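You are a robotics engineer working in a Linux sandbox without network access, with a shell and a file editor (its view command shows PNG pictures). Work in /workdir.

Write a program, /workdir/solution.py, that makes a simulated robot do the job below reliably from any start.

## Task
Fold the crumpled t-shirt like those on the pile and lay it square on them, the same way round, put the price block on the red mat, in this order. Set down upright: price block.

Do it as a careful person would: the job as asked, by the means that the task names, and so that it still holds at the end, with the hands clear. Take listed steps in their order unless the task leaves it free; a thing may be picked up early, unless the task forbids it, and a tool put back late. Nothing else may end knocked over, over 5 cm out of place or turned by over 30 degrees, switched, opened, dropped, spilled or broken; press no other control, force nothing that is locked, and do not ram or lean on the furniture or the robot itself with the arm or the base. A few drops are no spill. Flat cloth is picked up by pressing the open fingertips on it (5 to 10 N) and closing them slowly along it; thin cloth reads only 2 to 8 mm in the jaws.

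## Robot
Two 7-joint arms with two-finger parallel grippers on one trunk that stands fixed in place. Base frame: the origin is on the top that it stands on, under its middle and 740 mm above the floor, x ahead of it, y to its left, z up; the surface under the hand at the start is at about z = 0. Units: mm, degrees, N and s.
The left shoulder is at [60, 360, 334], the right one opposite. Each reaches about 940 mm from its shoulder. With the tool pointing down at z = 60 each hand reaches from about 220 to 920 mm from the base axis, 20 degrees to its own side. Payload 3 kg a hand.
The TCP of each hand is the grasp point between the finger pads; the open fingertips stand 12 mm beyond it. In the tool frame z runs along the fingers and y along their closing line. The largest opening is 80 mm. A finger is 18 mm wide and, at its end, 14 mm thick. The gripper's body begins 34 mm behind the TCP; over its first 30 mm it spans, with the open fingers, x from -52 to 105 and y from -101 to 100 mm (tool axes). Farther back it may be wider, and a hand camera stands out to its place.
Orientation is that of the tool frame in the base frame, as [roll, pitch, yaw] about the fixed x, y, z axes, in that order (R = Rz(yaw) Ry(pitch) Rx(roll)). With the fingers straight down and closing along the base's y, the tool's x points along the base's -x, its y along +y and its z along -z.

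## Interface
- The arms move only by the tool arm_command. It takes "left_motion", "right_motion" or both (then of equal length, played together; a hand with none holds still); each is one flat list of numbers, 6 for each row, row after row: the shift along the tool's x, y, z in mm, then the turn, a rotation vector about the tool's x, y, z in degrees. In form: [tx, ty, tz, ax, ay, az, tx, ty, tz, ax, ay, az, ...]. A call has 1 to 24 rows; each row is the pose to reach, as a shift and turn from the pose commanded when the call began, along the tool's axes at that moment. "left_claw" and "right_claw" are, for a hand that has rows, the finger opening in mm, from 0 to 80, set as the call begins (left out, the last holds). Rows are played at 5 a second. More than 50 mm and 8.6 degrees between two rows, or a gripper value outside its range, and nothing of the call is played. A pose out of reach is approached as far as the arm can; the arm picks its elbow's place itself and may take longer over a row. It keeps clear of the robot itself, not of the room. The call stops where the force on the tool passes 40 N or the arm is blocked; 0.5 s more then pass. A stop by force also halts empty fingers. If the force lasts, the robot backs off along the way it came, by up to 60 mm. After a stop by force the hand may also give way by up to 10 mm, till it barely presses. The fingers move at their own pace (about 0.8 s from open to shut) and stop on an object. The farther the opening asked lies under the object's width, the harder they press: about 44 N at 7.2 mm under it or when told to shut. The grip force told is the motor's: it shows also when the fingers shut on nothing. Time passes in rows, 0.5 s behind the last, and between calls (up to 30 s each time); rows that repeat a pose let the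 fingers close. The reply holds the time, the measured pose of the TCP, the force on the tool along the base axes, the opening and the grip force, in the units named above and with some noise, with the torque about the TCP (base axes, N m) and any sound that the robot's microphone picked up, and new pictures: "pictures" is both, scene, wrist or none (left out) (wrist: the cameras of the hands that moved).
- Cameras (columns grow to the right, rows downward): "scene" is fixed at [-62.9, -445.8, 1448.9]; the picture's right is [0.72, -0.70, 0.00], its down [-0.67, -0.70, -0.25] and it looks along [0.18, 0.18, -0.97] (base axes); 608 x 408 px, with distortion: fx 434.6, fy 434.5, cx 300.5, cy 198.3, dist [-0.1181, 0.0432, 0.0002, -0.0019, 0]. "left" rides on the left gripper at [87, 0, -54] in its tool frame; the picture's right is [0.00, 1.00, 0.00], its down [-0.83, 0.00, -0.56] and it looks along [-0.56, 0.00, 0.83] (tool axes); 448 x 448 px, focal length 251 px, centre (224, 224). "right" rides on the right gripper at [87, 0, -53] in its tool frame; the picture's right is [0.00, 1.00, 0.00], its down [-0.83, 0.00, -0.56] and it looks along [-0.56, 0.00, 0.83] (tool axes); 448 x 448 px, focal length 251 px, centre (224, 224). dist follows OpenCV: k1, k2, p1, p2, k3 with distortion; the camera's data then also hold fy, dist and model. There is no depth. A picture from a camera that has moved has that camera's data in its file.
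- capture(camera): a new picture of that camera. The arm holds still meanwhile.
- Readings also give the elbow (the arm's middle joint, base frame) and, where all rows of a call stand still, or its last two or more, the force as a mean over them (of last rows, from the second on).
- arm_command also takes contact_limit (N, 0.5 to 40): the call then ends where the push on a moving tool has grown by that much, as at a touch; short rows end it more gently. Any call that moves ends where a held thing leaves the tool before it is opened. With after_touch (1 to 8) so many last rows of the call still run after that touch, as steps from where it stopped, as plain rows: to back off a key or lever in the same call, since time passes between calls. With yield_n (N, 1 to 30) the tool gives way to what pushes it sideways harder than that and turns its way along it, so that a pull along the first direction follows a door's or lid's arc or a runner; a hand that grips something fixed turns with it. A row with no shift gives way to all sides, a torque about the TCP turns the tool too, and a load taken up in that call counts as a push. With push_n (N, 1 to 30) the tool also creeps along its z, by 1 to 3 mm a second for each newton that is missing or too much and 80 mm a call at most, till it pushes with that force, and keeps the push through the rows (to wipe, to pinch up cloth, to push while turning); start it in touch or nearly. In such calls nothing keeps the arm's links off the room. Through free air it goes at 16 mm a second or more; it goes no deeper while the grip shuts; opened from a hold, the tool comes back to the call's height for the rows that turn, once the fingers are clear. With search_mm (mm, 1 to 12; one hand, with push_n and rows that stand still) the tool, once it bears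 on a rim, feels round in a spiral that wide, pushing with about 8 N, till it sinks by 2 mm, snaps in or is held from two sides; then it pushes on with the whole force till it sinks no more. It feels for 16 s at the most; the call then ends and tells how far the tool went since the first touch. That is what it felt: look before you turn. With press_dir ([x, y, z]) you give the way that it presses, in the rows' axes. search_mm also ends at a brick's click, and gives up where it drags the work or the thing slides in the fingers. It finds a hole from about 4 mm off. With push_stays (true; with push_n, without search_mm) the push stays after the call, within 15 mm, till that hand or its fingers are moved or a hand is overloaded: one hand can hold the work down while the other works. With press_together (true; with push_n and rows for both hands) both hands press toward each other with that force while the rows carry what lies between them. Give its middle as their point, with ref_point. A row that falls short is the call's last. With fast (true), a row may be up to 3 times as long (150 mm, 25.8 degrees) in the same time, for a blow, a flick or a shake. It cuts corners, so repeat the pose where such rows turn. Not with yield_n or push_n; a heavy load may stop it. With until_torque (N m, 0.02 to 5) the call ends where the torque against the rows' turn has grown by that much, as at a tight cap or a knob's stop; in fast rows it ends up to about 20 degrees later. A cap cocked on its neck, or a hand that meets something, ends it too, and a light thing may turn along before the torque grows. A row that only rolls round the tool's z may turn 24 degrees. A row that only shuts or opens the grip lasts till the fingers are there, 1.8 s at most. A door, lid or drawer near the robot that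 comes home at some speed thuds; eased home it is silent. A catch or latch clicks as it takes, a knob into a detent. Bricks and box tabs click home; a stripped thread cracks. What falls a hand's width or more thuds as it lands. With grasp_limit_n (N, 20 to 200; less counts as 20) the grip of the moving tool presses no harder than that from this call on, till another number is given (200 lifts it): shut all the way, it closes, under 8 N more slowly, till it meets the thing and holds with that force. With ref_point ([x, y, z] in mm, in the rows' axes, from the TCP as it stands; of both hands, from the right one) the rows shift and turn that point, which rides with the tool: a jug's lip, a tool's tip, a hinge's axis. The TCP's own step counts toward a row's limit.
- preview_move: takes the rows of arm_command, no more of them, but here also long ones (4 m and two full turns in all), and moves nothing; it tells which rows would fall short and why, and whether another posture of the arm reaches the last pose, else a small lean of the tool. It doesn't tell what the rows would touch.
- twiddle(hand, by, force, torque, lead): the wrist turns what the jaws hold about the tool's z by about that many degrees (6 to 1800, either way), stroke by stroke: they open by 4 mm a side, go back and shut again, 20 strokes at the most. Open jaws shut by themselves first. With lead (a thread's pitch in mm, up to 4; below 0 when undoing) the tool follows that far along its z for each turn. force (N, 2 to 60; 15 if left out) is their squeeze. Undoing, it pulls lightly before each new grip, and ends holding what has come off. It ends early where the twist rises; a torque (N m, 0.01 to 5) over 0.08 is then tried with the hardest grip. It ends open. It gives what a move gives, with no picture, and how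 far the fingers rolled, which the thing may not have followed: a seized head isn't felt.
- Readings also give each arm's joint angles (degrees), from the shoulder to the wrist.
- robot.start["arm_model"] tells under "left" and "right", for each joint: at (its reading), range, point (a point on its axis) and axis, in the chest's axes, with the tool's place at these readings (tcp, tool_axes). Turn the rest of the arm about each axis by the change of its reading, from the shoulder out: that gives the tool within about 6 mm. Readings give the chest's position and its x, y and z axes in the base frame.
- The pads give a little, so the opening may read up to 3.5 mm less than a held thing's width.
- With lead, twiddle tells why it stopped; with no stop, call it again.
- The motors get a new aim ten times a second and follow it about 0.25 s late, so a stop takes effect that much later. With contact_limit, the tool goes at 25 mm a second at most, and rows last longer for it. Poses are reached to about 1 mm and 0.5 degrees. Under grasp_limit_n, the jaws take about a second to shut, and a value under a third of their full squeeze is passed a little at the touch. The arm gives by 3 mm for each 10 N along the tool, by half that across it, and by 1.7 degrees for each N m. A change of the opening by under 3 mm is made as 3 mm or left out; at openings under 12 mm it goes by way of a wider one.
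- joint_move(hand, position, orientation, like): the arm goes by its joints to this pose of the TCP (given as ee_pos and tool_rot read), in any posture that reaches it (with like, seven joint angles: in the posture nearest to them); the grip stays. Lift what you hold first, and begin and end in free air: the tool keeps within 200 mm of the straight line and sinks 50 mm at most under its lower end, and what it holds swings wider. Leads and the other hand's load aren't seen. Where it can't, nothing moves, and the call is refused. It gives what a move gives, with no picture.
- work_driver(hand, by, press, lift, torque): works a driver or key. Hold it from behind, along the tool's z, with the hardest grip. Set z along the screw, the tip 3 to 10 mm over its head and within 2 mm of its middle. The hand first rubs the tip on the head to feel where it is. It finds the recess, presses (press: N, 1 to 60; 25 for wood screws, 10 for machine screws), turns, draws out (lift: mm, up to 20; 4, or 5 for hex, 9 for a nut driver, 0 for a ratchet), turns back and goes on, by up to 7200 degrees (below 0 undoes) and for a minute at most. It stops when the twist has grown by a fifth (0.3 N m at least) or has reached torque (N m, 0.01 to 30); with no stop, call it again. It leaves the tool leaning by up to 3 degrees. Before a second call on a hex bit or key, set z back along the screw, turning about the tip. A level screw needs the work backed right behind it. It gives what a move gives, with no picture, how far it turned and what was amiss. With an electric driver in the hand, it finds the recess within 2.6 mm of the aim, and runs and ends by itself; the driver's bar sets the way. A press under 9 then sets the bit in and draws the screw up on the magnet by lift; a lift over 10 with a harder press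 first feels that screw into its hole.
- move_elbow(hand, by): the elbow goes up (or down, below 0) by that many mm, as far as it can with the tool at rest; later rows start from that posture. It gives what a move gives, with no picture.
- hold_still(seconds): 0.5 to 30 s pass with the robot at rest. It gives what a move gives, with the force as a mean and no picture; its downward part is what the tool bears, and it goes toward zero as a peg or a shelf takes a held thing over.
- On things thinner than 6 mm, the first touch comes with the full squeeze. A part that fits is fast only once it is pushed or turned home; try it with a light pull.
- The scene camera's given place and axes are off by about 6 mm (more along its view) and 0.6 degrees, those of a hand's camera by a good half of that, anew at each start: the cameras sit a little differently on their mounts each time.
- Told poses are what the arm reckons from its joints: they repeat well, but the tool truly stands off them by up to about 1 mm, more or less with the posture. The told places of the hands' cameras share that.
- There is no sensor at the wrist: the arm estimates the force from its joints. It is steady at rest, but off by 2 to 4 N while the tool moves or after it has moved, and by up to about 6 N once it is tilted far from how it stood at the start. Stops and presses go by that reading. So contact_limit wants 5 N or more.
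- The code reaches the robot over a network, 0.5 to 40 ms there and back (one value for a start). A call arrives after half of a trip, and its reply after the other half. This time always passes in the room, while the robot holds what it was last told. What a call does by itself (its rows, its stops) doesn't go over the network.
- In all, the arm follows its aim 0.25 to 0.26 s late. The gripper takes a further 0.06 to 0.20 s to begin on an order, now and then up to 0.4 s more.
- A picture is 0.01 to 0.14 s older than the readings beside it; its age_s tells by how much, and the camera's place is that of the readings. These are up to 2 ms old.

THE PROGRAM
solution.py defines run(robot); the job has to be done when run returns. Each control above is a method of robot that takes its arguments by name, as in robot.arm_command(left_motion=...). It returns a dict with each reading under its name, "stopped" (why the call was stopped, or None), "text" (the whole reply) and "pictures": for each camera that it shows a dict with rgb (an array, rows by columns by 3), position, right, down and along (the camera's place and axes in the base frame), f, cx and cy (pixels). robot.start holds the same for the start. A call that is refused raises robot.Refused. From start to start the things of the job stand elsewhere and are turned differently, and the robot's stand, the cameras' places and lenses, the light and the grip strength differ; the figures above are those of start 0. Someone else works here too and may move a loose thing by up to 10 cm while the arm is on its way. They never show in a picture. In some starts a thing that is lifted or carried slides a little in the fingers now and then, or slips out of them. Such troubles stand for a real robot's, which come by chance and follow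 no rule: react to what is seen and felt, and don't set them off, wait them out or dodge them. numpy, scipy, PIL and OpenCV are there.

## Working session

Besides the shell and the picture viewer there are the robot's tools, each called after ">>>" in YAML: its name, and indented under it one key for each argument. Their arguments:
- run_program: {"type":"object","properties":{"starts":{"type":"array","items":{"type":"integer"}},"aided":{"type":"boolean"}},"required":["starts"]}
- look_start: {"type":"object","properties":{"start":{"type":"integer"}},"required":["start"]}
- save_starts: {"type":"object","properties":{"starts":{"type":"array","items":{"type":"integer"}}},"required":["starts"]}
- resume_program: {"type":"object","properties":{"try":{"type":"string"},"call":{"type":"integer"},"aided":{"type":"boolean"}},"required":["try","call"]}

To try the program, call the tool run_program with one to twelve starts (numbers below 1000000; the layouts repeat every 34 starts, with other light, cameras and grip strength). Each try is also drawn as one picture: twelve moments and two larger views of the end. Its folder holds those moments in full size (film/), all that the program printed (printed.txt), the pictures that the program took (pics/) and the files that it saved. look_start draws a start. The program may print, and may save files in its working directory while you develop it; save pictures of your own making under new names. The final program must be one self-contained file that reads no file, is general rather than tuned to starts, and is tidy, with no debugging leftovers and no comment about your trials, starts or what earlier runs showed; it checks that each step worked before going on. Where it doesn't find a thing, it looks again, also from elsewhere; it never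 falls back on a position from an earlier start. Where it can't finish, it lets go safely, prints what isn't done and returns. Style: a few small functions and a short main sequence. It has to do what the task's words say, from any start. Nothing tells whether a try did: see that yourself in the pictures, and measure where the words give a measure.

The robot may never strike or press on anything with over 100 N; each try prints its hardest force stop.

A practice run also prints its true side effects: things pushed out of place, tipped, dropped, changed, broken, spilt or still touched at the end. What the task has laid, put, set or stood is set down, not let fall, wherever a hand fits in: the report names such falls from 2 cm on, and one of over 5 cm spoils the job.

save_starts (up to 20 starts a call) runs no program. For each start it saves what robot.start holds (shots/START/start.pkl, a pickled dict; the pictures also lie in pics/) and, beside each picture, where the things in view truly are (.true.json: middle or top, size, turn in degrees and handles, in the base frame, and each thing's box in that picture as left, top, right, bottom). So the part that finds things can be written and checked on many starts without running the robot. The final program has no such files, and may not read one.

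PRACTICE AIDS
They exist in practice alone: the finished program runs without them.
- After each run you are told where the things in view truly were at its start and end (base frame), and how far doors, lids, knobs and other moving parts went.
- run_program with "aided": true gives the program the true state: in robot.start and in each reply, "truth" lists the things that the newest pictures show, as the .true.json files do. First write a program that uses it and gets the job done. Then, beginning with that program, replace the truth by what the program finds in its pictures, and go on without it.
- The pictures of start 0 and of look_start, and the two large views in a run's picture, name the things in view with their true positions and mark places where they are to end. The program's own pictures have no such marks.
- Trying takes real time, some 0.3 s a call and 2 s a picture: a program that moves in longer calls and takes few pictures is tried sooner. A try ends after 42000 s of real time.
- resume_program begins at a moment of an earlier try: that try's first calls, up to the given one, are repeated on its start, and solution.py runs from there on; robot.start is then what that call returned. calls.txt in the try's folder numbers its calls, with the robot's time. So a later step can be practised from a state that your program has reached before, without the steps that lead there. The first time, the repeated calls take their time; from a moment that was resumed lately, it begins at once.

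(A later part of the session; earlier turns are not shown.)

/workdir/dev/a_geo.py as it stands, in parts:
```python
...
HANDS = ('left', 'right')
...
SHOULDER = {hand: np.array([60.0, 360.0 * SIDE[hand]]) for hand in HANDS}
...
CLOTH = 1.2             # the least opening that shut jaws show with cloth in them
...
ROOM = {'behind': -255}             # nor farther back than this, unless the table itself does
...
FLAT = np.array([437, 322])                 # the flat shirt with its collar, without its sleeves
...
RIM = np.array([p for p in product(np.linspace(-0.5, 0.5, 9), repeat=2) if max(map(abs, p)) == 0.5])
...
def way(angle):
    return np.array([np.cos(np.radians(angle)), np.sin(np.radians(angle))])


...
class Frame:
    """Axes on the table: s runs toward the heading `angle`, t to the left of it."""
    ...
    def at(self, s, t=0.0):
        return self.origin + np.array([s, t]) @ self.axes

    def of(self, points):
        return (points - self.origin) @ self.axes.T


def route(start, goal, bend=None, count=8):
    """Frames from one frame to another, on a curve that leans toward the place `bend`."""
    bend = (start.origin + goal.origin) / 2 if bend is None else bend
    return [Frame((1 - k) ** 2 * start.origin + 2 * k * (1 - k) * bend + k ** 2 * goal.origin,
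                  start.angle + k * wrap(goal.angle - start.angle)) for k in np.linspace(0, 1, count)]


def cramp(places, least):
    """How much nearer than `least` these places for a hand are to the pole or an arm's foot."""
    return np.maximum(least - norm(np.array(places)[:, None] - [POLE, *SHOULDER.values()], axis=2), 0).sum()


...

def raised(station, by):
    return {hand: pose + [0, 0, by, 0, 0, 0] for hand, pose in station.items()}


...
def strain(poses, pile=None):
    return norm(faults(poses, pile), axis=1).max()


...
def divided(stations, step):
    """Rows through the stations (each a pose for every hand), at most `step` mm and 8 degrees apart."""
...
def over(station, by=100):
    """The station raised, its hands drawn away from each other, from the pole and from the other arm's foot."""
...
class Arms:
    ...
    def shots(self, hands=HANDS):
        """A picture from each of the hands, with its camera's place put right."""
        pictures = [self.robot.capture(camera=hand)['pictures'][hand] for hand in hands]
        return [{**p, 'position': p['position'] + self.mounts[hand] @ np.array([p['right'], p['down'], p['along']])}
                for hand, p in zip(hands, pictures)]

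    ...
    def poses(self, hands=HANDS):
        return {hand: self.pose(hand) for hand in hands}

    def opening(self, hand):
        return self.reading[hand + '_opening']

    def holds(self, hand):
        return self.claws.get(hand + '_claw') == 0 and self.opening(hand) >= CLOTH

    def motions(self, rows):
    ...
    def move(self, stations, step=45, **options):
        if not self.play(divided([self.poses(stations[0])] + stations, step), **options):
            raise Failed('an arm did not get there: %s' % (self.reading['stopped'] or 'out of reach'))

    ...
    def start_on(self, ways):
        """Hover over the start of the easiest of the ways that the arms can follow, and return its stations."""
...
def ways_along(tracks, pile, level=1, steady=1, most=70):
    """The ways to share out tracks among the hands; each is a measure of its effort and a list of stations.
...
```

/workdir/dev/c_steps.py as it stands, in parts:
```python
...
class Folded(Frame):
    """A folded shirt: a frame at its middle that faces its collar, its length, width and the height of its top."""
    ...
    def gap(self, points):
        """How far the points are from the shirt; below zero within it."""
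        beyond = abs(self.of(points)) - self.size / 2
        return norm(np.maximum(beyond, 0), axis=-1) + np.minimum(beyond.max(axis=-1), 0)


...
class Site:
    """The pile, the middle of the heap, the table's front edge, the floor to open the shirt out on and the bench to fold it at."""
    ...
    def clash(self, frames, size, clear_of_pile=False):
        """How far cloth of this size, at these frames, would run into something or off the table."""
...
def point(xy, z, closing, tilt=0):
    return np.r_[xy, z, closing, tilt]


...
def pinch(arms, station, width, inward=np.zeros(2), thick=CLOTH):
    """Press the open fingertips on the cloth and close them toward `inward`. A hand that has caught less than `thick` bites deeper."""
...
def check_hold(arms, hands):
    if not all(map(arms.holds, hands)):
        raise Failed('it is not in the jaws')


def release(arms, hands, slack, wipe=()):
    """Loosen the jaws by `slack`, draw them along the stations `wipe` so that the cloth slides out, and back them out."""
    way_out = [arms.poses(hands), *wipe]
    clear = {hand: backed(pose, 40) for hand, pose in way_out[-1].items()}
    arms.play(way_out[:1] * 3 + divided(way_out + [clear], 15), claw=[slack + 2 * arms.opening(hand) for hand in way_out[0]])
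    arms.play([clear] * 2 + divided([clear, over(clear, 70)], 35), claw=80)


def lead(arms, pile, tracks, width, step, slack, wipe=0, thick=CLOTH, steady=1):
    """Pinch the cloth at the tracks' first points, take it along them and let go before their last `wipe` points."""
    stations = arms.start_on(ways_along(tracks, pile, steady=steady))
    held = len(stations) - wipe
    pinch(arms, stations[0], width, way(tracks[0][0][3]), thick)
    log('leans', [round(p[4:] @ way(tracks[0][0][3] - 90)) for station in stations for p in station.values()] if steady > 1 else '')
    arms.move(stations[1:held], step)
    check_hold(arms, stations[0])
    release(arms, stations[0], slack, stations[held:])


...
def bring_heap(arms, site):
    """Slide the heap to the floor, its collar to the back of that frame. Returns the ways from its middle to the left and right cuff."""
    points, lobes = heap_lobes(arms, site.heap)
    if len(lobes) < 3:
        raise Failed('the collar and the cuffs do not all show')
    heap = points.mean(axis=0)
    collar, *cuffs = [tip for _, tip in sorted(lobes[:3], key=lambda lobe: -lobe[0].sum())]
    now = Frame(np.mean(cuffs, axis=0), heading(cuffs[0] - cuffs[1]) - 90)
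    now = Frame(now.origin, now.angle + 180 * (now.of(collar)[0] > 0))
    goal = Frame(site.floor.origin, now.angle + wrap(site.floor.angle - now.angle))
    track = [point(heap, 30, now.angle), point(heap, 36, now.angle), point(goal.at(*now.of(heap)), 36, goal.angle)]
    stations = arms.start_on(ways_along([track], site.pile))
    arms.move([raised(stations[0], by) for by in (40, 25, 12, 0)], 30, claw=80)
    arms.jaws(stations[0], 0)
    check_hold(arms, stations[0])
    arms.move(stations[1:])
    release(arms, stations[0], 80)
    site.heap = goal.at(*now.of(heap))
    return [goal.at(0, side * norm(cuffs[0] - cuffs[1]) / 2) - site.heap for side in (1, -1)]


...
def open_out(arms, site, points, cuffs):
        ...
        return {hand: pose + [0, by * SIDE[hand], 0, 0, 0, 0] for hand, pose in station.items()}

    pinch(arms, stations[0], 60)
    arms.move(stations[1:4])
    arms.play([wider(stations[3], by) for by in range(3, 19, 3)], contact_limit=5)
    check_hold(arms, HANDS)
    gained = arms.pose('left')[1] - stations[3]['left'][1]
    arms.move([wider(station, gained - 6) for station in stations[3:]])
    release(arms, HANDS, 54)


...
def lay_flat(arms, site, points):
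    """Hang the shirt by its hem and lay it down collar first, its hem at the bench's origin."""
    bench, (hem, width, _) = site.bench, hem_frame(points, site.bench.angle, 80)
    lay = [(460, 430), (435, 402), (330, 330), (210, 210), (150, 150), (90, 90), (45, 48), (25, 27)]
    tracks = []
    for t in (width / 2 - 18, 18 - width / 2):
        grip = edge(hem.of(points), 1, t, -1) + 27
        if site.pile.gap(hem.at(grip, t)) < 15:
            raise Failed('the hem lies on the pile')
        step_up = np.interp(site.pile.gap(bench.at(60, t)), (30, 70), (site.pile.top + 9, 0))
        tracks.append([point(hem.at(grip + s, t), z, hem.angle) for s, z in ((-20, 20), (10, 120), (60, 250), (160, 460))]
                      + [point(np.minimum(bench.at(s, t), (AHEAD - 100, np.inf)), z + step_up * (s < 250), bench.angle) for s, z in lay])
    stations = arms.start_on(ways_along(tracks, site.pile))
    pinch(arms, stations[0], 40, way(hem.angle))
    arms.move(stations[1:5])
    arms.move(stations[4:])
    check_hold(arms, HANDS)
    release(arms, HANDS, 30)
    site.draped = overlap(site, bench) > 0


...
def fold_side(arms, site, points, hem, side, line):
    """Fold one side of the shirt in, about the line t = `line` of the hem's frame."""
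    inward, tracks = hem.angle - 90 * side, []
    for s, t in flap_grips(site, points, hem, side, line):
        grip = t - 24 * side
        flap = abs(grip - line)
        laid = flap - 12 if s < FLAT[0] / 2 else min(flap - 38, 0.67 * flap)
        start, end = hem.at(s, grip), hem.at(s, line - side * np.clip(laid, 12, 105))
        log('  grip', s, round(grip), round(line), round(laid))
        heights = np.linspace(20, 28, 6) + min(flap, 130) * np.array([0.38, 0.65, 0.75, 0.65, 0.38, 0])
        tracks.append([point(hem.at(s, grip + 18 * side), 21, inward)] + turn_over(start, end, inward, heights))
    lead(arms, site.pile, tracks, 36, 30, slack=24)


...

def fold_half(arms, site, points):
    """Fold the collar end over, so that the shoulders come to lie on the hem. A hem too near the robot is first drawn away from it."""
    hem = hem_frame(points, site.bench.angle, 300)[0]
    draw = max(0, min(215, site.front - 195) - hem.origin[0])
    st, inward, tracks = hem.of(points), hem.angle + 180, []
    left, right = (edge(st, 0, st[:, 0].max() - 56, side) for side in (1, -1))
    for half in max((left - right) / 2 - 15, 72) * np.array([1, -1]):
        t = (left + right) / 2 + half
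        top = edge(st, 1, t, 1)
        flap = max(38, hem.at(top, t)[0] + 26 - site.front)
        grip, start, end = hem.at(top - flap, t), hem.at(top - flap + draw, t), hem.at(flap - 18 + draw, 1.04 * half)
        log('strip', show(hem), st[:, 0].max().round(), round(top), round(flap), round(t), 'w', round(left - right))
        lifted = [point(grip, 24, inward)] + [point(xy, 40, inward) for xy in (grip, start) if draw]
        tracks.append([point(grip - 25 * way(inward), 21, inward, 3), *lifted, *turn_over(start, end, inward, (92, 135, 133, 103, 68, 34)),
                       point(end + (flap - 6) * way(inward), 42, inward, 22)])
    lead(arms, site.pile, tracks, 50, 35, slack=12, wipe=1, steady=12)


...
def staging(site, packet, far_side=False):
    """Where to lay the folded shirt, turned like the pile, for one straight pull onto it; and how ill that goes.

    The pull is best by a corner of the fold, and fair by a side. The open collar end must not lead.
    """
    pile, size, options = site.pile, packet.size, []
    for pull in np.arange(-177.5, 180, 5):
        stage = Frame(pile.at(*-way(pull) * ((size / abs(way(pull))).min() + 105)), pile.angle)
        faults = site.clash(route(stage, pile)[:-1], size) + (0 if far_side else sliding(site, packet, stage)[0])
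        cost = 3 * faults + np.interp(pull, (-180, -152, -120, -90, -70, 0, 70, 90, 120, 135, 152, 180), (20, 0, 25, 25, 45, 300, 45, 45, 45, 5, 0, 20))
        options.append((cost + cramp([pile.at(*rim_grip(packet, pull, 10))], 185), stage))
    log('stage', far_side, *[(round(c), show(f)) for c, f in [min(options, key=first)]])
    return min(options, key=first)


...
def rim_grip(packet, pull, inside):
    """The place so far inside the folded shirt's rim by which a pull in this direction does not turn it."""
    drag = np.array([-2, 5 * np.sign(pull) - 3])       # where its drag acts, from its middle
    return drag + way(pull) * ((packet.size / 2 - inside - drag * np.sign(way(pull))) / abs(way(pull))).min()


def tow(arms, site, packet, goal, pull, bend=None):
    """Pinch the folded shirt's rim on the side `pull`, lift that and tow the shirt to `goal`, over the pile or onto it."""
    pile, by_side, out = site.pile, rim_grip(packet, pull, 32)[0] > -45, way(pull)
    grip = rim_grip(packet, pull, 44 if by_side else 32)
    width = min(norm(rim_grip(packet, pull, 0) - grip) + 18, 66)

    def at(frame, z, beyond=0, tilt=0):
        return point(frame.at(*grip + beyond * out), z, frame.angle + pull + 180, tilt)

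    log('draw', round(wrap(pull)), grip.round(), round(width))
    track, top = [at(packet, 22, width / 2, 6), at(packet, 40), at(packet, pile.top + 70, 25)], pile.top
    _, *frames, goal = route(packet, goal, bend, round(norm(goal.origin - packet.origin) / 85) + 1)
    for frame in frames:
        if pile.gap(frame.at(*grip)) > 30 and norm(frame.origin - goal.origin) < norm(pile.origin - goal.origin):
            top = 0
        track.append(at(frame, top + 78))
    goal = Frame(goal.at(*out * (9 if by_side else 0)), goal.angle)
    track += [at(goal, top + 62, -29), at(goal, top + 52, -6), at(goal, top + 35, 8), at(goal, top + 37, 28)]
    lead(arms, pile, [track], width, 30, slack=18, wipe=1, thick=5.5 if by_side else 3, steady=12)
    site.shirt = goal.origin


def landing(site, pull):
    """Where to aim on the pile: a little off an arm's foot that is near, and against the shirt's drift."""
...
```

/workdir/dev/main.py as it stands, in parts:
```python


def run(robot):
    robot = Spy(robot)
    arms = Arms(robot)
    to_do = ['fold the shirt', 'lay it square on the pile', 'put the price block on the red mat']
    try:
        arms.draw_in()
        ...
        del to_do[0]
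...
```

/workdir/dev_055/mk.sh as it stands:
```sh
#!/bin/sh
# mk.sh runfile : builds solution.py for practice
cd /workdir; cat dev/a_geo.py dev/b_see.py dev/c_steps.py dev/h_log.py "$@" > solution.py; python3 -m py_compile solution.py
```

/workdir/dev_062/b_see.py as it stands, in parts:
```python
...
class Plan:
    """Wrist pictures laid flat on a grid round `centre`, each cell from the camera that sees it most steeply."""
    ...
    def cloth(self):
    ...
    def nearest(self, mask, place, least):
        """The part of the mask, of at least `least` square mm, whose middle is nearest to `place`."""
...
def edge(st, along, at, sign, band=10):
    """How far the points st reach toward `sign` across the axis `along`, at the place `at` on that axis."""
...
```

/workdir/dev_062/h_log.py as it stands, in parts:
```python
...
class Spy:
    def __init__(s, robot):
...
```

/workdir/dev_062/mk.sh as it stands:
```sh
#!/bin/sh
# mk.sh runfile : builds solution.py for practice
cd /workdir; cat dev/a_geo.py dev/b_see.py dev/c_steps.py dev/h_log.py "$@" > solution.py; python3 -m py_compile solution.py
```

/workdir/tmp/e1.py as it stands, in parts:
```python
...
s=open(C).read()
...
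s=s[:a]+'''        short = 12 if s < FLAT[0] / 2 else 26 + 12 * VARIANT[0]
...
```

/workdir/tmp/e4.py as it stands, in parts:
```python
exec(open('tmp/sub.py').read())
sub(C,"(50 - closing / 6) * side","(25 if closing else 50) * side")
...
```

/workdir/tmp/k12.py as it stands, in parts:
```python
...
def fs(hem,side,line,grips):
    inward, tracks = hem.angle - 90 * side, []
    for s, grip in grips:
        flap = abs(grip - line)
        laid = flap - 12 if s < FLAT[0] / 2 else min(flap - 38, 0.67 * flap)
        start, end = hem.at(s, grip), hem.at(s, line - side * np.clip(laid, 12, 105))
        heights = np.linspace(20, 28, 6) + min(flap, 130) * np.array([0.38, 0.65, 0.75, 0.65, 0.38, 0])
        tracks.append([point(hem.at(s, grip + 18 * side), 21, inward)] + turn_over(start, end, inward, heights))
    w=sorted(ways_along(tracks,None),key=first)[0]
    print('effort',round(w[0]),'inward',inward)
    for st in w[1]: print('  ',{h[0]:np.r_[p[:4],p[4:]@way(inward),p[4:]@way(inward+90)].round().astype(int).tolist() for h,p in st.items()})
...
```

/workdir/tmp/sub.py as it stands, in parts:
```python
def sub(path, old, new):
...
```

```bash
cd /workdir; grep -A24 '^draw 131' runs/063_start206/log.txt | cut -c1-230; grep -A12 '^strip' runs/063_start231/log.txt | cut -c1-200 | head -8; grep -E '^aside|^  grip|^flat|NOT|FAIL' runs/063_start231/log.txt | tr '\n' '|' | cut -c1-900; cat tmp/case.sh tmp/case.py dev/r12.py
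```

```text
draw 131 [-61.  69.] 61
  ways [('l', 88, 28), ('l', 108, 66), ('r', 998, 928)] row 25/30 [('l:j4', 27), ('l:j1', 0), ('l:j2', 0)] [[120, 467, 72, 28, -31, -31]]
169 joi 0 l t=320.5 real=1508  l(-40 792 121) F3 o80.0 j16,-32,137,-36 r(330 -640 480) F0 o80.0 j-37,0,135,-11
170 preview left hand would fall short: row 10, 11 (row 10: the arm would meet the robot's body; short by 16.0 mm and 0.0 degrees; another posture of the arm reaches the last pose)
171 joi 0 l t=324.6 real=1511  l(-40 792 122) F-2 o80.0 j5,-8,151,-4 r(330 -640 480) F0 o80.0 j-37,0,135,-11
172 preview left hand would fall short: row 9, 10, 11 (row 9: joint 4 at its end (1 is at the shoulder); short by 7.0 mm and 1.0 degrees; another posture of the arm reaches the last pose)
173 arm 11  t=327.4 real=1525  l(-40 792 19) F5 o61.0 j25,-14,147,10 r(330 -640 480) F0 o80.0 j-37,0,135,-11
174 arm 1  t=328.1 real=1531  l(-40 792 19) F4 o61.0 j25,-15,147,16 r(330 -640 480) F1 o80.0 j-37,0,135,-11
175 arm 5  t=330.2 real=1551  l(-56 818 20) F7 o7.1 j28,-17,142,18 r(330 -640 480) F0 o80.0 j-37,0,135,-11
leans [-3, -4, -4, -4, -4, -5, -7, -7, -7, -7]
176 arm 20  t=337.5 real=1630  l(111 486 71) F10 o6.6 j98,-73,174,90 r(330 -640 480) F-1 o80.0 j-37,0,135,-11
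177 arm 24  t=340.6 real=1672  l(112 486 75) F20 o27.7 j95,-75,174,88 r(330 -640 480) F-1 o80.0 j-37,0,135,-11
     ['left hand out of reach, approached as far as the arm can: row 4 (row 4: joint 4 at its end (1 is at the shoulder); short by 3.0 mm and 4.0 degrees)']
178 arm 5  t=341.9 real=1685  l(110 490 124) F-1 o80.0 j86,-88,168,67 r(330 -639 480) F0 o80.0 j-37,0,135,-11
     ["left hand out of reach, approached as far as the arm can: row 4 (row 4: the arm would meet the robot's body; short by 22.0 mm and 6.0 degrees)"]
179 joi 0 l t=346.4 real=1723  l(106 602 330) F0 o80.0 j-46,-2,156,0 r(330 -640 480) F0 o80.0 j-37,0,135,-11
180 shot left [([[44, 510, 51], [55, 600, 50], [137, 605, 51], [103, 451, 26]], [28.0, 535.0, 45.0], 0.27, 78.0)]
181 joi 0 l t=347.6 real=1732  l(26 608 330) F0 o80.0 j-45,-1,156,-3 r(330 -640 480) F1 o80.0 j-37,0,135,-11
182 shot left [([[44, 510, 51], [55, 600, 50], [137, 605, 51], [103, 451, 26]], [28.0, 535.0, 45.0], 0.27, 78.0)]
folded [ 81. 545.] 168.7 263x217 top 54
square [-149.  -84.] [ 63. 119.]
183 joi 0 l t=351.8 real=1763  l(330 640 480) F2 o80.0 j-37,0,135,-11 r(330 -640 480) F1 o80.0 j-37,0,135,-11
184 shot left [([[44, 510, 51], [55, 600, 50], [137, 605, 51], [103, 451, 26]], [28.0, 535.0, 45.0], 0.27, 78.0)]
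185 shot right [([[44, 510, 51], [55, 600, 50], [137, 605, 51], [103, 451, 26]], [28.0, 535.0, 45.0], 0.27, 78.0)]
186 joi 0 l t=354.6 real=1785  l(330 230 450) F0 o80.0 j-44,1,140,-6 r(330 -640 480) F1 o80.0 j-37,0,135,-11
strip [   8. -168.] 0.5 441.0 424 38 73 w 187
strip [   8. -168.] 0.5 441.0 415 38 -84 w 187
  ways [('l', 88, 24), ('l', 98, 28), ('l', 135, 61)] 
113 joi 0 r t=219.3 real=1082  l(211 -16 400) F-1 o79.9 j-25,1,134,-1 r(410 -270 121) F2 o79.7 j-3,8,159,-12
114 joi 0 l t=221.3 real=1084  l(420 -70 121) F1 o79.9 j20,10,129,12 r(410 -270 121) F2 o79.7 j-3,8,159,-12
116 arm 11  t=224.1 real=1099  l(419 -92 17) F2 o49.9 j36,10,122,10 r(411 -249 17) F6 o49.9 j19,2,153,-32
117 arm 1  t=224.8 real=1106  l(419 -92 17) F2 o49.9 j36,10,122,10 r(411 -249 17) F7 o49.9 j19,2,153,-32
118 arm 5  t=226.4 real=1121  l(394 -92 18) F5 o4.6 j34,11,126,10 r(386 -249 17) F5 o3.1 j17,0,157,-35
flat [57.  4.] 2.0 320 0.964 390.0|  grip 50 -129 -85 32|  grip 326 -183 -85 59|aside [  62. -116.] 2.0 [135. 325.]|  grip 42 104 49 43|  grip 326 141 49 54|aside [  11. -166.] 0.0 [135. 325.]|FAILED move_block the block has been moved|
#!/bin/sh
# case.sh N 'python lines'
cd /workdir; printf 'CASE = %s\n%s\n' "$1" "$2" > tmp/case.py; sh dev/mk.sh dev/r12.py tmp/case.py
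CASE = 162
TUCK = (-12, 8)
def stack(arms, site): tuck_in(arms, site, measure_packet(arms, site))
def lies_square(*a): pass
CASES = {153: ((177, 591), 147.6, (224, 183), 36, (6, 885), 469, (325, 791), {'left': [1.6, 1.6, 2.0], 'right': [-0.4, 0.4, 0.9]}),
         160: ((148, 550), 177.8, (223, 185), 36, (118, 864), 471, (388, 730), {'left': [1.9, 2.5, 0.4], 'right': [-2.7, 0.9, 7.0]}),
         162: ((239, -517), 3.0, (228, 186), 30, (537, -301), 677, (76, -754), {'left': [-1.1, 1.8, -0.7], 'right': [-1.5, -1.3, -4.1]}),
         167: ((66, 591), -166.7, (228, 186), 33, (62, 912), 471, (355, 732), {'left': [3.0, 2.2, 3.6], 'right': [0.0, 0.0, 0.0]})}
def stub(case):
    origin, angle, size, top, shirt, front, block, mounts = CASES[case]
    MOUNTS.update(mounts)
    pile = Folded.__new__(Folded); Frame.__init__(pile, origin, angle)
    pile.length, pile.width = pile.size = np.array(size, float); pile.top = top; pile.rim = pile.origin + RIM * pile.size @ pile.axes
    site = Site.__new__(Site); site.pile, site.front, site.blocks, site.shirt = pile, front, [np.array(block, float)], np.array(shirt, float)
    return site
def run(robot):
    site = stub(CASE); robot = Spy(robot); arms = Arms(robot)
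    pile = measure_folded(arms, site.pile.origin) if 0 else site.pile
    log('folded', show(pile))
    stack(arms, site)
    lies_square(arms, site)
```

```bash
cd /workdir; cat tmp/lay.py | head -20; cat tmp/k9.py; cat tmp/stg.py | head -30
```

```text
import json,glob,pickle,numpy as np,re
LAY={}
for n in range(34):
    T={}
    for f in glob.glob(f'shots/{n}/pics/*.true.json'):
        for t in json.load(open(f))['things']:
            k=t['name']+(str(int(t['centre'][2])) if 'folded' in t['name'] else ''); T[k]=t
    L={}
    t=T.get('folded yellow t-shirt31') or T.get('folded yellow t-shirt32')
    if t: L['pile']=(*t['centre'][:2],(t['yaw']+90+180)%360-180)
    t=T.get('price block')
    if t: L['block']=(*t['centre'][:2],t['yaw'])
    t=T.get('red mat')
    if t: L['mat']=(*t['top'][:2],t['yaw'])
    t=T.get('yellow t-shirt')
    if t: L['heap']=tuple(t['centre'][:2])
    for f in sorted(glob.glob(f'runs/0[23][0-9]_start{n}/log.txt')):
        s=open(f).read(); m=re.search(r'folded \[ *(-?\d+)\. +(-?\d+)\.\] (-?[\d.]+)',s); b=re.search(r'site (\d+).*\[\[(-?\d+)\.0, (-?\d+)',s)
        if m and b:
            L.setdefault('pile',tuple(map(float,m.groups()))); L.setdefault('block',(float(b.group(2)),float(b.group(3)),0)); L['front']=int(b.group(1))
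# the whole chain's planning on drawn outlines
exec(open('dev/a_geo.py').read()); exec(open('dev/b_see.py').read()); exec(open('dev/c_steps.py').read()); exec(open('tmp/lay.py').read().split("if __name__")[0])
import sys,time
VARIANT=[1,1]

exec('def why'+open('dev/h_log.py').read().split('def why')[1])
show=lambda f:'%s %.0f'%(f.origin.round().astype(int).tolist(),f.angle)
out=[]
def log(*a): out.append(' '.join(map(str,a if a[0]!='  ways' else ['e/w',*a[1][0][1:],a[2]])))
_wa=ways_along
def ways_along(tracks,pile,level=1,steady=1,most=70):
    w=sorted(_wa(tracks,pile,level,steady,most),key=first)
    if w and steady>1: out.append('LEAN %s'%[round(p[4:]@way(tracks[0][0][3]-90)) for s in w[0][1] for p in s.values()])
    if w:
        st=w[0][1]; rows=divided([over(st[0])]+st+[over(st[-1])],30)
        out.append('lean %d j2 %d gap %d'%(max(norm(p[4:]) for r in st for p in r.values()),min(skeleton(h,np.array([r[h] for r in rows]))[0][:,1].min() for h in rows[0]), min(body_gap(np.array([pressing(st[0][h],40)]),LOW) for h in st[0])))
    return w
def lead(arms,pile,tracks,*a,**k): ways_along(tracks,pile,1,k.get('steady',1))
outline=lambda *a:0
def press_along(arms,ways): pass
class Stop(Exception): pass
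class FA:
    def start_on(s,ways): raise Stop()
def pts(f,poly,front):
    m=np.zeros((300,300),np.uint8); cv2.fillPoly(m,[np.int32([(t/2+150,s/2+20) for s,t in poly])],1); i,j=np.nonzero(m)
    P=f.origin+np.c_[(i-20)*2,(j-150)*2]@f.axes; return P[P[:,0]<front+12]
def sidep(open_): return [(0,161),(265,161),(270,205),(365,190),(425,65),(437,50)] if open_ else [(0,92),(412,92),(425,65),(437,50)]
poly=lambda l,r: sidep(l)+[(s,-t) for s,t in sidep(r)[::-1]]
def fold(o,a,l=222,w=186):
    P=Folded.__new__(Folded); Frame.__init__(P,o,a); P.length,P.width,P.top=l,w,33; P.size=np.array([l,w]); P.rim=P.origin+RIM*P.size@P.axes; return P
def slide_to(arms,site,packet,stage): slide(arms,site,packet,stage); return fold(stage.origin,stage.angle)
steps=sys.argv[1]
for n in map(int,sys.argv[2:]):
    L=LAY[n]; site=Site.__new__(Site); p=L.get('pile') or {10:(255,130,170),23:(215,140,160),25:(190,140,-170),11:(300,-520,0),26:(300,-520,0)}[n]
    P=site.pile=fold(p[:2],p[2],225); site.blocks=[np.array(L['block'][:2])]; F=site.front=L['front']; ROOM['behind']=min(-255,F-725)
    LOW=fold(p[:2],p[2],229,189); LOW.top=17
    site.floor,site.bench=choose_places(P,F); b=site.bench; side=int(np.sign(b.of(P.origin)[1]))
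    def go(name,f,*a):
        out.clear()
        if name[0] in steps or name=='line':
            try: f(FA(),*a)
            except Stop: pass
            if name[0] in steps: print(n,name,' | '.join(out).replace('np.float64','').replace('  ',' ')[:900])
    heap_lobes=lambda a,p:(np.array([site.floor.origin]),[(0,site.floor.at(0,t)) for t in (108,-108)])
    go('open',open_out,site,np.array([site.floor.origin]),[site.floor.at(0,t)-site.floor.origin for t in (108,-108)])
    go('flat',lay_flat,site,pts(Frame(site.floor.at(-105),site.floor.angle),[(0,160),(150,160),(150,240),(230,240),(230,-240),(150,-240),(150,-160),(0,-160)],F))
    site.draped=overlap(site,b)>0
    side=-1
    go('side1',fold_side,site,pts(b,poly(1,1),F),b,side,side*86)
    go('line',slide_shirt,site,b,Frame(b.at(15*site.draped,side*np.clip(overlap(site,b)+35,120,165)),b.angle),side); b=site.bench
    go('side2',fold_side,site,pts(b,[(0,161),(275,161),(290,215),(345,260),(395,165),(425,65),(437,50)]+[(s,-t) for s,t in sidep(0)[::-1]],F),b,-side,-side*86)
    if F<450: go('line',slide_shirt,site,b,Frame((F+15-STRIP[0],GAP),0)); b=site.bench
    go('half',fold_half,site,pts(b,poly(0,0),F))
    state=[fold(b.at(100+max(0,min(215,F-195)-b.origin[0])),b.angle+180)]; site.shirt=state[0].origin
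    def measure_folded(arms,c,beside=None):
        if state: return state.pop(0)
        return fold(c,last_goal[0].angle)
    last_goal=[]; _tow=globals().get('_tow',tow)
    def tow(arms,pile,packet,goal,*a): last_goal[:]=[goal]; _tow(arms,pile,packet,goal,*a)
    go('tow',stack,site)
src=''.join(open('dev/%s.py'%f).read() for f in ('a_geo','b_see','c_steps'))
exec(src); exec(open('tmp/lay.py').read().split("if __name__")[0].replace('exec(','#exec(') if 0 else '')
import time
def show(f): return '%s %.1f' % (f.origin.round(), f.angle)
def log(*a): print('   ',*a)
L={2:(61,572,167,471),7:(145,568,162,471),17:(177,593,148,470),24:(148,555,178,469),27:(127,640,-169,419),28:(170,565,156,470),31:(68,590,-167,470),20:(43,563,172,373),
5:(158,601,-157,469),21:(185,596,-174,520),32:(186,603,-158,469),33:(204,548,-159,519),9:(227,90,158,517),10:(250,130,169,520),12:(273,151,173,521)}
import sys
for k,(x,y,a,front) in L.items():
    pile=Folded.__new__(Folded); Frame.__init__(pile,(x,y),a); pile.size=np.array([225.,185]); pile.top=35; pile.rim=pile.origin+RIM*pile.size@pile.axes
    site=Site.__new__(Site); site.pile,site.front,site.blocks=pile,front,[]
    pk=Frame((290,-115) if y>400 else (290,-190),180); pk.size=np.array([228.,196]); print(k); t=time.time()
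    staging(site,pk); 
    if y>400: staging(site,pk,True)
print(time.time()-t)
```

```bash
cd /workdir; cat > tmp/k13.py <<'E'
src=''.join(open('dev/%s.py'%f).read() for f in ('a_geo','b_see','c_steps')); exec(src)
exec('def why'+open('dev/h_log.py').read().split('def why')[1])
import sys,time
from multiprocessing import Pool
def show(f): return '%s %.1f' % (f.origin.round(), f.angle)
log=lambda *a:None
L={2:(61,572,167,471),7:(145,568,162,471),17:(177,593,148,470),24:(148,555,178,469),27:(127,640,-169,419),28:(170,565,156,470),31:(68,590,-167,470),20:(43,563,172,373),
5:(158,601,-157,469),21:(185,596,-174,520),32:(186,603,-158,469),33:(204,548,-159,519),9:(227,90,158,517),10:(250,130,169,520),12:(273,151,173,521),23:(219,135,160,520)}
def fold(o,a,l=225,w=186):
    P=Folded.__new__(Folded); Frame.__init__(P,o,a); P.length,P.width,P.top=l,w,35; P.size=np.array([l,w]); P.rim=P.origin+RIM*P.size@P.axes; return P
def mksite(k):
    x,y,a,front=L[k]; site=Site.__new__(Site); site.pile,site.front,site.blocks=fold((x,y),a),front,[]; ROOM['behind']=min(-255,front-725); return site
got=[]
def lead(arms,pile,tracks,*a,**k): got[:]=[sorted(ways_along(tracks,pile,1,k.get('steady',1),1e9),key=first),tracks]
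def one(a):
    k,pull=a; site=mksite(k); pile=site.pile; size=np.array([228,196])
    stage=Frame(pile.at(*-way(pull)*((size/abs(way(pull))).min()+105)),pile.angle); c=site.clash(route(stage,pile)[:-1],size)
    if c>45: return ''
    tow(None,site,fold(stage.origin,stage.angle,*size),landing(site,pull),pull); o=[]
    for e,st in got[0][:2]:
        rows=divided([over(st[0])]+st+[over(st[-1])],30); h=list(st[0])[0]
        o.append('e%d s%d x%d a%d'%(e,strain({h:np.array([r[h] for r in rows])},pile),st[-1][h][4:]@way(got[1][0][0][3]-90),st[-1][h][4:]@way(got[1][0][0][3])))
    return '  %4d clash %2d d%d: %s'%(pull,c,norm(pile.at(*rim_grip(pile,pull,10))-SHOULDER['left']),' | '.join(o))
if __name__=='__main__':
  for k in map(int,sys.argv[1:]):
    with Pool(8) as p: r=p.map(one,[(k,q) for q in (-170,-152,-135,-120,-105,-90,-75,75,90,100,110,120,130,140,152,165)])
    print(k,L[k]); print('\n'.join(x for x in r if x))
E
nproc; OMP_NUM_THREADS=1 python3 tmp/k13.py 2 31 20 27 24 5 21 32 33
```

```text
2
2 (61, 572, 167, 471)
    75 clash  0 d140: e81 s23 x41 a-13 | e82 s35 x24 a-25
    90 clash  0 d131: e87 s37 x23 a-29 | e89 s26 x41 a-22
   100 clash  0 d127: e97 s44 x22 a-30 | e103 s38 x40 a-24
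   110 clash  0 d124: e89 s43 x-21 a-30 | e96 s31 x-41 a-22
   120 clash  0 d123: e88 s46 x-12 a-32 | e89 s27 x-41 a-19
   130 clash  0 d125: e87 s26 x-41 a-13 | e102 s61 x-5 a-35
31 (68, 590, -167, 470)
    75 clash  0 d144: e84 s37 x-22 a-29 | e91 s35 x-29 a-27
    90 clash  0 d152: e75 s35 x-13 a-31 | e83 s23 x-40 a-18
   100 clash  0 d158: e77 s21 x-40 a-12 | e78 s41 x-4 a-32
   110 clash  0 d166: e71 s18 x-38 a-8 | e91 s52 x3 a-33
   120 clash 21 d176: e65 s16 x-36 a-5 | e115 s69 x9 a-35
20 (43, 563, 172, 373)
    75 clash  0 d132: e80 s22 x41 a-12 | e81 s34 x25 a-24
    90 clash  0 d123: e87 s37 x23 a-28 | e87 s25 x41 a-21
   100 clash  0 d119: e95 s43 x22 a-30 | e101 s35 x41 a-23
   110 clash  0 d116: e90 s44 x-22 a-30 | e99 s34 x-41 a-23
   120 clash  0 d115: e88 s46 x-14 a-32 | e90 s28 x-41 a-20
   130 clash  0 d118: e88 s27 x-41 a-14 | e101 s59 x-7 a-35
   140 clash  0 d127: e83 s25 x-41 a-7 | e124 s80 x-1 a-38
   152 clash 10 d154: e91 s39 x-39 a-2 | e141 s92 x4 a-39
   165 clash 30 d179: e70 s26 x-34 a0 | e171 s112 x7 a-40
27 (127, 640, -169, 419)
  -170 clash  3 d363: e41 s11 x-21 a0 | e42 s13 x-20 a0
   -75 clash 33 d359: e58 s16 x32 a0 | e100 s52 x26 a-23
    75 clash 25 d204: e59 s22 x-16 a-23 | e63 s21 x-20 a-21
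    90 clash 13 d216: e56 s25 x0 a-27 | e59 s17 x-25 a-13
   100 clash  1 d224: e55 s15 x-25 a-9 | e70 s32 x10 a-30
   110 clash  0 d234: e50 s13 x-23 a-6 | e98 s49 x21 a-30
   120 clash  0 d245: e44 s10 x-22 a-2 | e138 s70 x28 a-30
   130 clash  0 d260: e38 s7 x-20 a0 | e173 s103 x27 a-34
   140 clash 34 d281: e33 s6 x-16 a0 | e209 s141 x20 a-38
   152 clash 29 d303: e30 s9 x-13 a0 | e75 s40 x-17 a0
   165 clash 22 d321: e31 s10 x-13 a0 | e45 s18 x-15 a0
24 (148, 555, 178, 469)
    75 clash  0 d130: e85 s40 x-22 a-30 | e93 s33 x-37 a-25
    90 clash  0 d141: e80 s42 x-9 a-31 | e83 s23 x-41 a-15
   100 clash  0 d150: e77 s20 x-41 a-10 | e87 s49 x-1 a-33
   110 clash  0 d160: e71 s18 x-39 a-6 | e104 s63 x4 a-35
   120 clash  0 d173: e64 s15 x-37 a-3 | e130 s81 x9 a-37
   130 clash  0 d189: e57 s11 x-35 a0 | e169 s110 x8 a-39
   140 clash  0 d213: e53 s11 x-32 a1 | e202 s141 x5 a-40
   152 clash 12 d232: e64 s29 x-28 a2 | e221 s161 x4 a-41
   165 clash 24 d249: e51 s18 x-27 a1 | e74 s37 x-25 a2
5 (158, 601, -157, 469)
   -90 clash 14 d325: e58 s15 x34 a0 | e88 s42 x26 a-21
   -75 clash  1 d314: e46 s13 x25 a0 | e58 s20 x24 a-15
    75 clash  0 d192: e65 s18 x-31 a-11 | e71 s35 x3 a-31
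    90 clash  0 d211: e56 s14 x-29 a-6 | e102 s55 x17 a-31
   100 clash  0 d224: e50 s12 x-27 a-3 | e134 s74 x23 a-33
   110 clash  0 d238: e44 s9 x-24 a0 | e168 s100 x25 a-35
   120 clash  0 d253: e39 s7 x-22 a0 | e194 s128 x21 a-38
   130 clash 35 d273: e37 s9 x-20 a0 | e224 s162 x13 a-40
21 (185, 596, -174, 520)
   -75 clash 15 d331: e53 s14 x30 a0 | e78 s35 x26 a-20
    75 clash  0 d189: e60 s26 x-7 a-29 | e69 s20 x-30 a-16
    90 clash  0 d204: e61 s17 x-29 a-10 | e74 s37 x7 a-31
   100 clash  0 d215: e55 s14 x-28 a-6 | e98 s52 x17 a-31
   110 clash  0 d227: e49 s12 x-26 a-3 | e131 s71 x24 a-32
   120 clash  0 d241: e43 s9 x-23 a0 | e167 s98 x26 a-34
   130 clash  0 d259: e38 s7 x-21 a0 | e198 s132 x20 a-38
32 (186, 603, -158, 469)
   -90 clash  0 d334: e51 s13 x29 a0 | e77 s34 x25 a-21
   -75 clash 24 d322: e40 s11 x20 a0 | e51 s17 x21 a-12
    75 clash  2 d210: e59 s16 x-28 a-9 | e74 s36 x9 a-31
    90 clash  0 d230: e50 s12 x-25 a-4 | e112 s59 x24 a-30
   100 clash  0 d243: e44 s10 x-23 a-2 | e150 s81 x28 a-32
   110 clash  0 d257: e38 s7 x-20 a0 | e177 s108 x26 a-35
   120 clash  0 d273: e34 s7 x-18 a0 | e204 s138 x20 a-38
   130 clash  4 d293: e33 s8 x-16 a0 | e69 s32 x-19 a0
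   165 clash 27 d344: e51 s17 x-24 a0 | e51 s19 x-22 a0
33 (204, 548, -159, 519)
   -90 clash  0 d290: e52 s14 x30 a0 | e65 s26 x26 a-14
   -75 clash  0 d276: e44 s13 x24 a0 | e47 s15 x23 a-5
    75 clash  0 d186: e62 s16 x-32 a-6 | e105 s59 x12 a-33
    90 clash  0 d207: e52 s11 x-29 a-1 | e152 s87 x19 a-35
   100 clash  0 d221: e46 s9 x-27 a0 | e178 s112 x20 a-37
   110 clash  0 d236: e42 s8 x-25 a0 | e202 s138 x17 a-39
   120 clash  0 d253: e41 s10 x-24 a0 | e224 s164 x10 a-40
   130 clash 33 d274: e43 s13 x-22 a0 | e65 s29 x-22 a0
```

```bash
cd /workdir; grep -E '^peep|^  ways|FAIL|preview' runs/063_start214/log.txt | tail -9 | cut -c1-220; python3 - <<'E'
exec(open('tmp/sub.py').read())
sub(A, '''def raised(station, by):
    return {hand: pose + [0, 0, by, 0, 0, 0] for hand, pose in station.items()}
''', '''def shifted(station, by):
    return {hand: pose + np.r_[by, 0, 0, 0] for hand, pose in station.items()}


def raised(station, by):
    return shifted(station, (0, 0, by))
''')
sub(C, '''def lead(arms, pile, tracks, width, step, slack, wipe=0, thick=CLOTH, steady=1):
    """Pinch the cloth at the tracks' first points, take it along them and let go before their last `wipe` points."""
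    stations = arms.start_on(ways_along(tracks, pile, steady=steady))
    held = len(stations) - wipe
    pinch(arms, stations[0], width, way(tracks[0][0][3]), thick)
    log('leans', [round(p[4:] @ way(tracks[0][0][3] - 90)) for station in stations for p in station.values()] if steady > 1 else '')
    arms.move(stations[1:held], step)
    check_hold(arms, stations[0])
    release(arms, stations[0], slack, stations[held:])
''', '''def lead(arms, pile, tracks, width, step, left_over=0, thick=CLOTH, steady=1):
    """Pinch the cloth at the tracks' first points and take it along them, but for the last `left_over` stations. Returns those."""
    stations = arms.start_on(ways_along(tracks, pile, steady=steady))
    reached = len(stations) - left_over
    pinch(arms, stations[0], width, way(tracks[0][0][3]), thick)
    log('leans', [round(p[4:] @ way(tracks[0][0][3] - 90)) for p in stations[-1].values()] if steady > 1 else '')
    arms.move(stations[1:reached], step)
    check_hold(arms, stations[0])
    return stations[reached:]
''')
sub(C, '''def release(arms, hands, slack, wipe=()):
    """Loosen the jaws by `slack`, draw them along the stations `wipe` so that the cloth slides out, and back them out."""
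    way_out = [arms.poses(hands), *wipe]
''', '''def release(arms, slack, wipe=()):
    """Loosen the shut jaws by `slack`, draw them along the stations `wipe` so that the cloth slides out, and back them out."""
    way_out = [arms.poses(arms.shut()), *wipe]
''')
sub(A, '''    def holds(self, hand):
        return self.claws.get(hand + '_claw') == 0 and self.opening(hand) >= CLOTH
''', '''    def shut(self):
        return [hand for hand in HANDS if self.claws.get(hand + '_claw') == 0]

    def holds(self, hand):
        return hand in self.shut() and self.opening(hand) >= CLOTH
''')
sub(C, "release(arms, stations[0], 80)", "release(arms, 80)")
sub(C, "release(arms, HANDS, 54)", "release(arms, 54)")
sub(C, "release(arms, HANDS, 30)", "release(arms, 30)")
sub(C, '''        laid = flap - 12 if s < FLAT[0] / 2 else min(flap - 38, 0.67 * flap)
''', '''        laid = flap - 12 if s < FLAT[0] / 2 else min(flap - 38, 80 if hem.at(FLAT[0])[0] > site.front else 100)
''')
sub(C, "np.clip(laid, 12, 105))", "max(laid, 12))")
sub(C, '''    lead(arms, site.pile, tracks, 36, 30, slack=24)
''', '''    lead(arms, site.pile, tracks, 36, 30)
    release(arms, 24)
''')
sub(C, '''def fold_half(arms, site, points):''', '''def hem_drift(arms, site, hem):
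    """How far the strip's hem, as the hands above it see it, has come to lie off this frame."""
    plan = Plan(arms.shots(), hem.origin, 170, z=12)
    st = hem.of(plan.xy[plan.nearest(plan.cloth() & (site.pile.gap(plan.xy) > 25), hem.origin, 5000)])
    s = np.median([edge(st, 1, t, -1) for t in (-60, -30, 0, 30, 60)])
    left, right = (edge(st, 0, s + 25, side) for side in (1, -1))
    log('drift', round(s), round((left + right) / 2), 'w', round(left - right))
    return np.clip([s, (left + right) / 2], -45, 45) @ hem.axes * (abs(left - right - site.pile.width) < 40)


def fold_half(arms, site, points):''')
sub(C, "hem.at(flap - 18 + draw, 1.04 * half)", "hem.at(flap - 12 + draw, 1.04 * half)")
sub(C, '''point(end + (flap - 6) * way(inward), 42, inward, 22)])
    lead(arms, site.pile, tracks, 50, 35, slack=12, wipe=1, steady=12)
''', '''point(end + (2 * flap - 44) * way(inward), 42, inward, 22)])
    last = lead(arms, site.pile, tracks, 50, 35, left_over=3, steady=12)
    drift = np.r_[hem_drift(arms, site, Frame(hem.at(draw), hem.angle)), 0]
    arms.move([shifted(station, drift) for station in last[:2]], 35)
    release(arms, 12, [shifted(last[2], drift)])
''')
sub(C, '''    track += [at(goal, top + 62, -29), at(goal, top + 52, -6), at(goal, top + 35, 8), at(goal, top + 37, 28)]
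    lead(arms, pile, [track], width, 30, slack=18, wipe=1, thick=5.5 if by_side else 3, steady=12)
''', '''    wipe = max(10, 28 - cramp([goal.at(*grip + 28 * out)], 140))
    track += [at(goal, top + 62, -29), at(goal, top + 52, -6), at(goal, top + 35, 8), at(goal, top + 37, wipe)]
    release(arms, 18, lead(arms, pile, [track], width, 30, left_over=1, thick=5.5 if by_side else 3, steady=12))
''')
sub(C, "(-180, -152, -120, -90, -70, 0, 70, 90, 120, 135, 152, 180), (20, 0, 25, 25, 45, 300, 45, 45, 45, 5, 0, 20)", "(-180, -152, -120, -87, -70, 0, 70, 87, 120, 135, 152, 180), (20, 0, 25, 25, 110, 300, 110, 45, 45, 5, 0, 20)")
E
python3 tmp/stg.py 2>&1 | tr -s ' ' | tr '\n' ' ' | sed 's/ \([0-9]*\)  stage False/\n\1 F/g'; sh dev/mk.sh dev/main.py
```

```text
peep 1 -6 13
  ways [('l', 14, 0), ('l', 46, 14), ('r', 59, 42)] 
peep -1 -60 1
  ways [('l', 24, 7), ('r', 42, 6), ('l', 46, 19)] 
  ways [('l', 20, 3), ('l', 20, 3), ('r', 82, 30)] 
146 preview left hand would fall short: row 8 (row 8: the arm would meet the robot's body; short by 22.0 mm and 4.0 degrees; another posture of the arm reaches the last pose)
148 preview left hand would fall short: row 8 (row 8: the arm would meet the robot's body; short by 22.0 mm and 5.0 degrees; another posture of the arm reaches the last pose)
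150 preview left hand would fall short: row 8 (row 8: the arm would meet the other arm; short by 9.0 mm and 2.0 degrees; another posture of the arm reaches the last pose)
  ways [('r', 31, 16), ('r', 31, 16), ('l', 41, 10)] 
2  stage False (179, '[302. 808.] 167.0')  stage True (73, '[-122. 895.] 167.0')
7 F (201, '[-109. 826.] 162.0')  stage True (0, '[-109. 826.] 162.0')
17 F (230, '[-113. 757.] 148.0')  stage True (4, '[-27. 879.] 148.0')
24 F (192, '[-134. 832.] 178.0')  stage True (4, '[-134. 832.] 178.0')
27 F (165, '[302. 376.] -169.0')  stage True (12, '[-171. 861.] -169.0')
28 F (215, '[-128. 714.] 156.0')  stage True (0, '[-55. 848.] 156.0')
31 F (232, '[251. 913.] -167.0')  stage True (64, '[-116. 848.] -167.0')
20 F (272, '[-242. 807.] 172.0')  stage True (48, '[-242. 807.] 172.0')
5 F (58, '[312. 340.] -157.0')  stage True (38, '[-120. 792.] -157.0')
21 F (130, '[365. 324.] -174.0')  stage True (12, '[-93. 842.] -174.0')
32 F (25, '[311. 329.] -158.0')  stage True (25, '[311. 329.] -158.0')
33 F (25, '[324. 272.] -159.0')  stage True (25, '[324. 272.] -159.0')
9 F (50, '[ 126. -194.] 158.0')
10 F (25, '[ 154. -157.] 169.0')
12 F (25, '[ 171. -137.] 173.0') 0.11947178840637207 
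```

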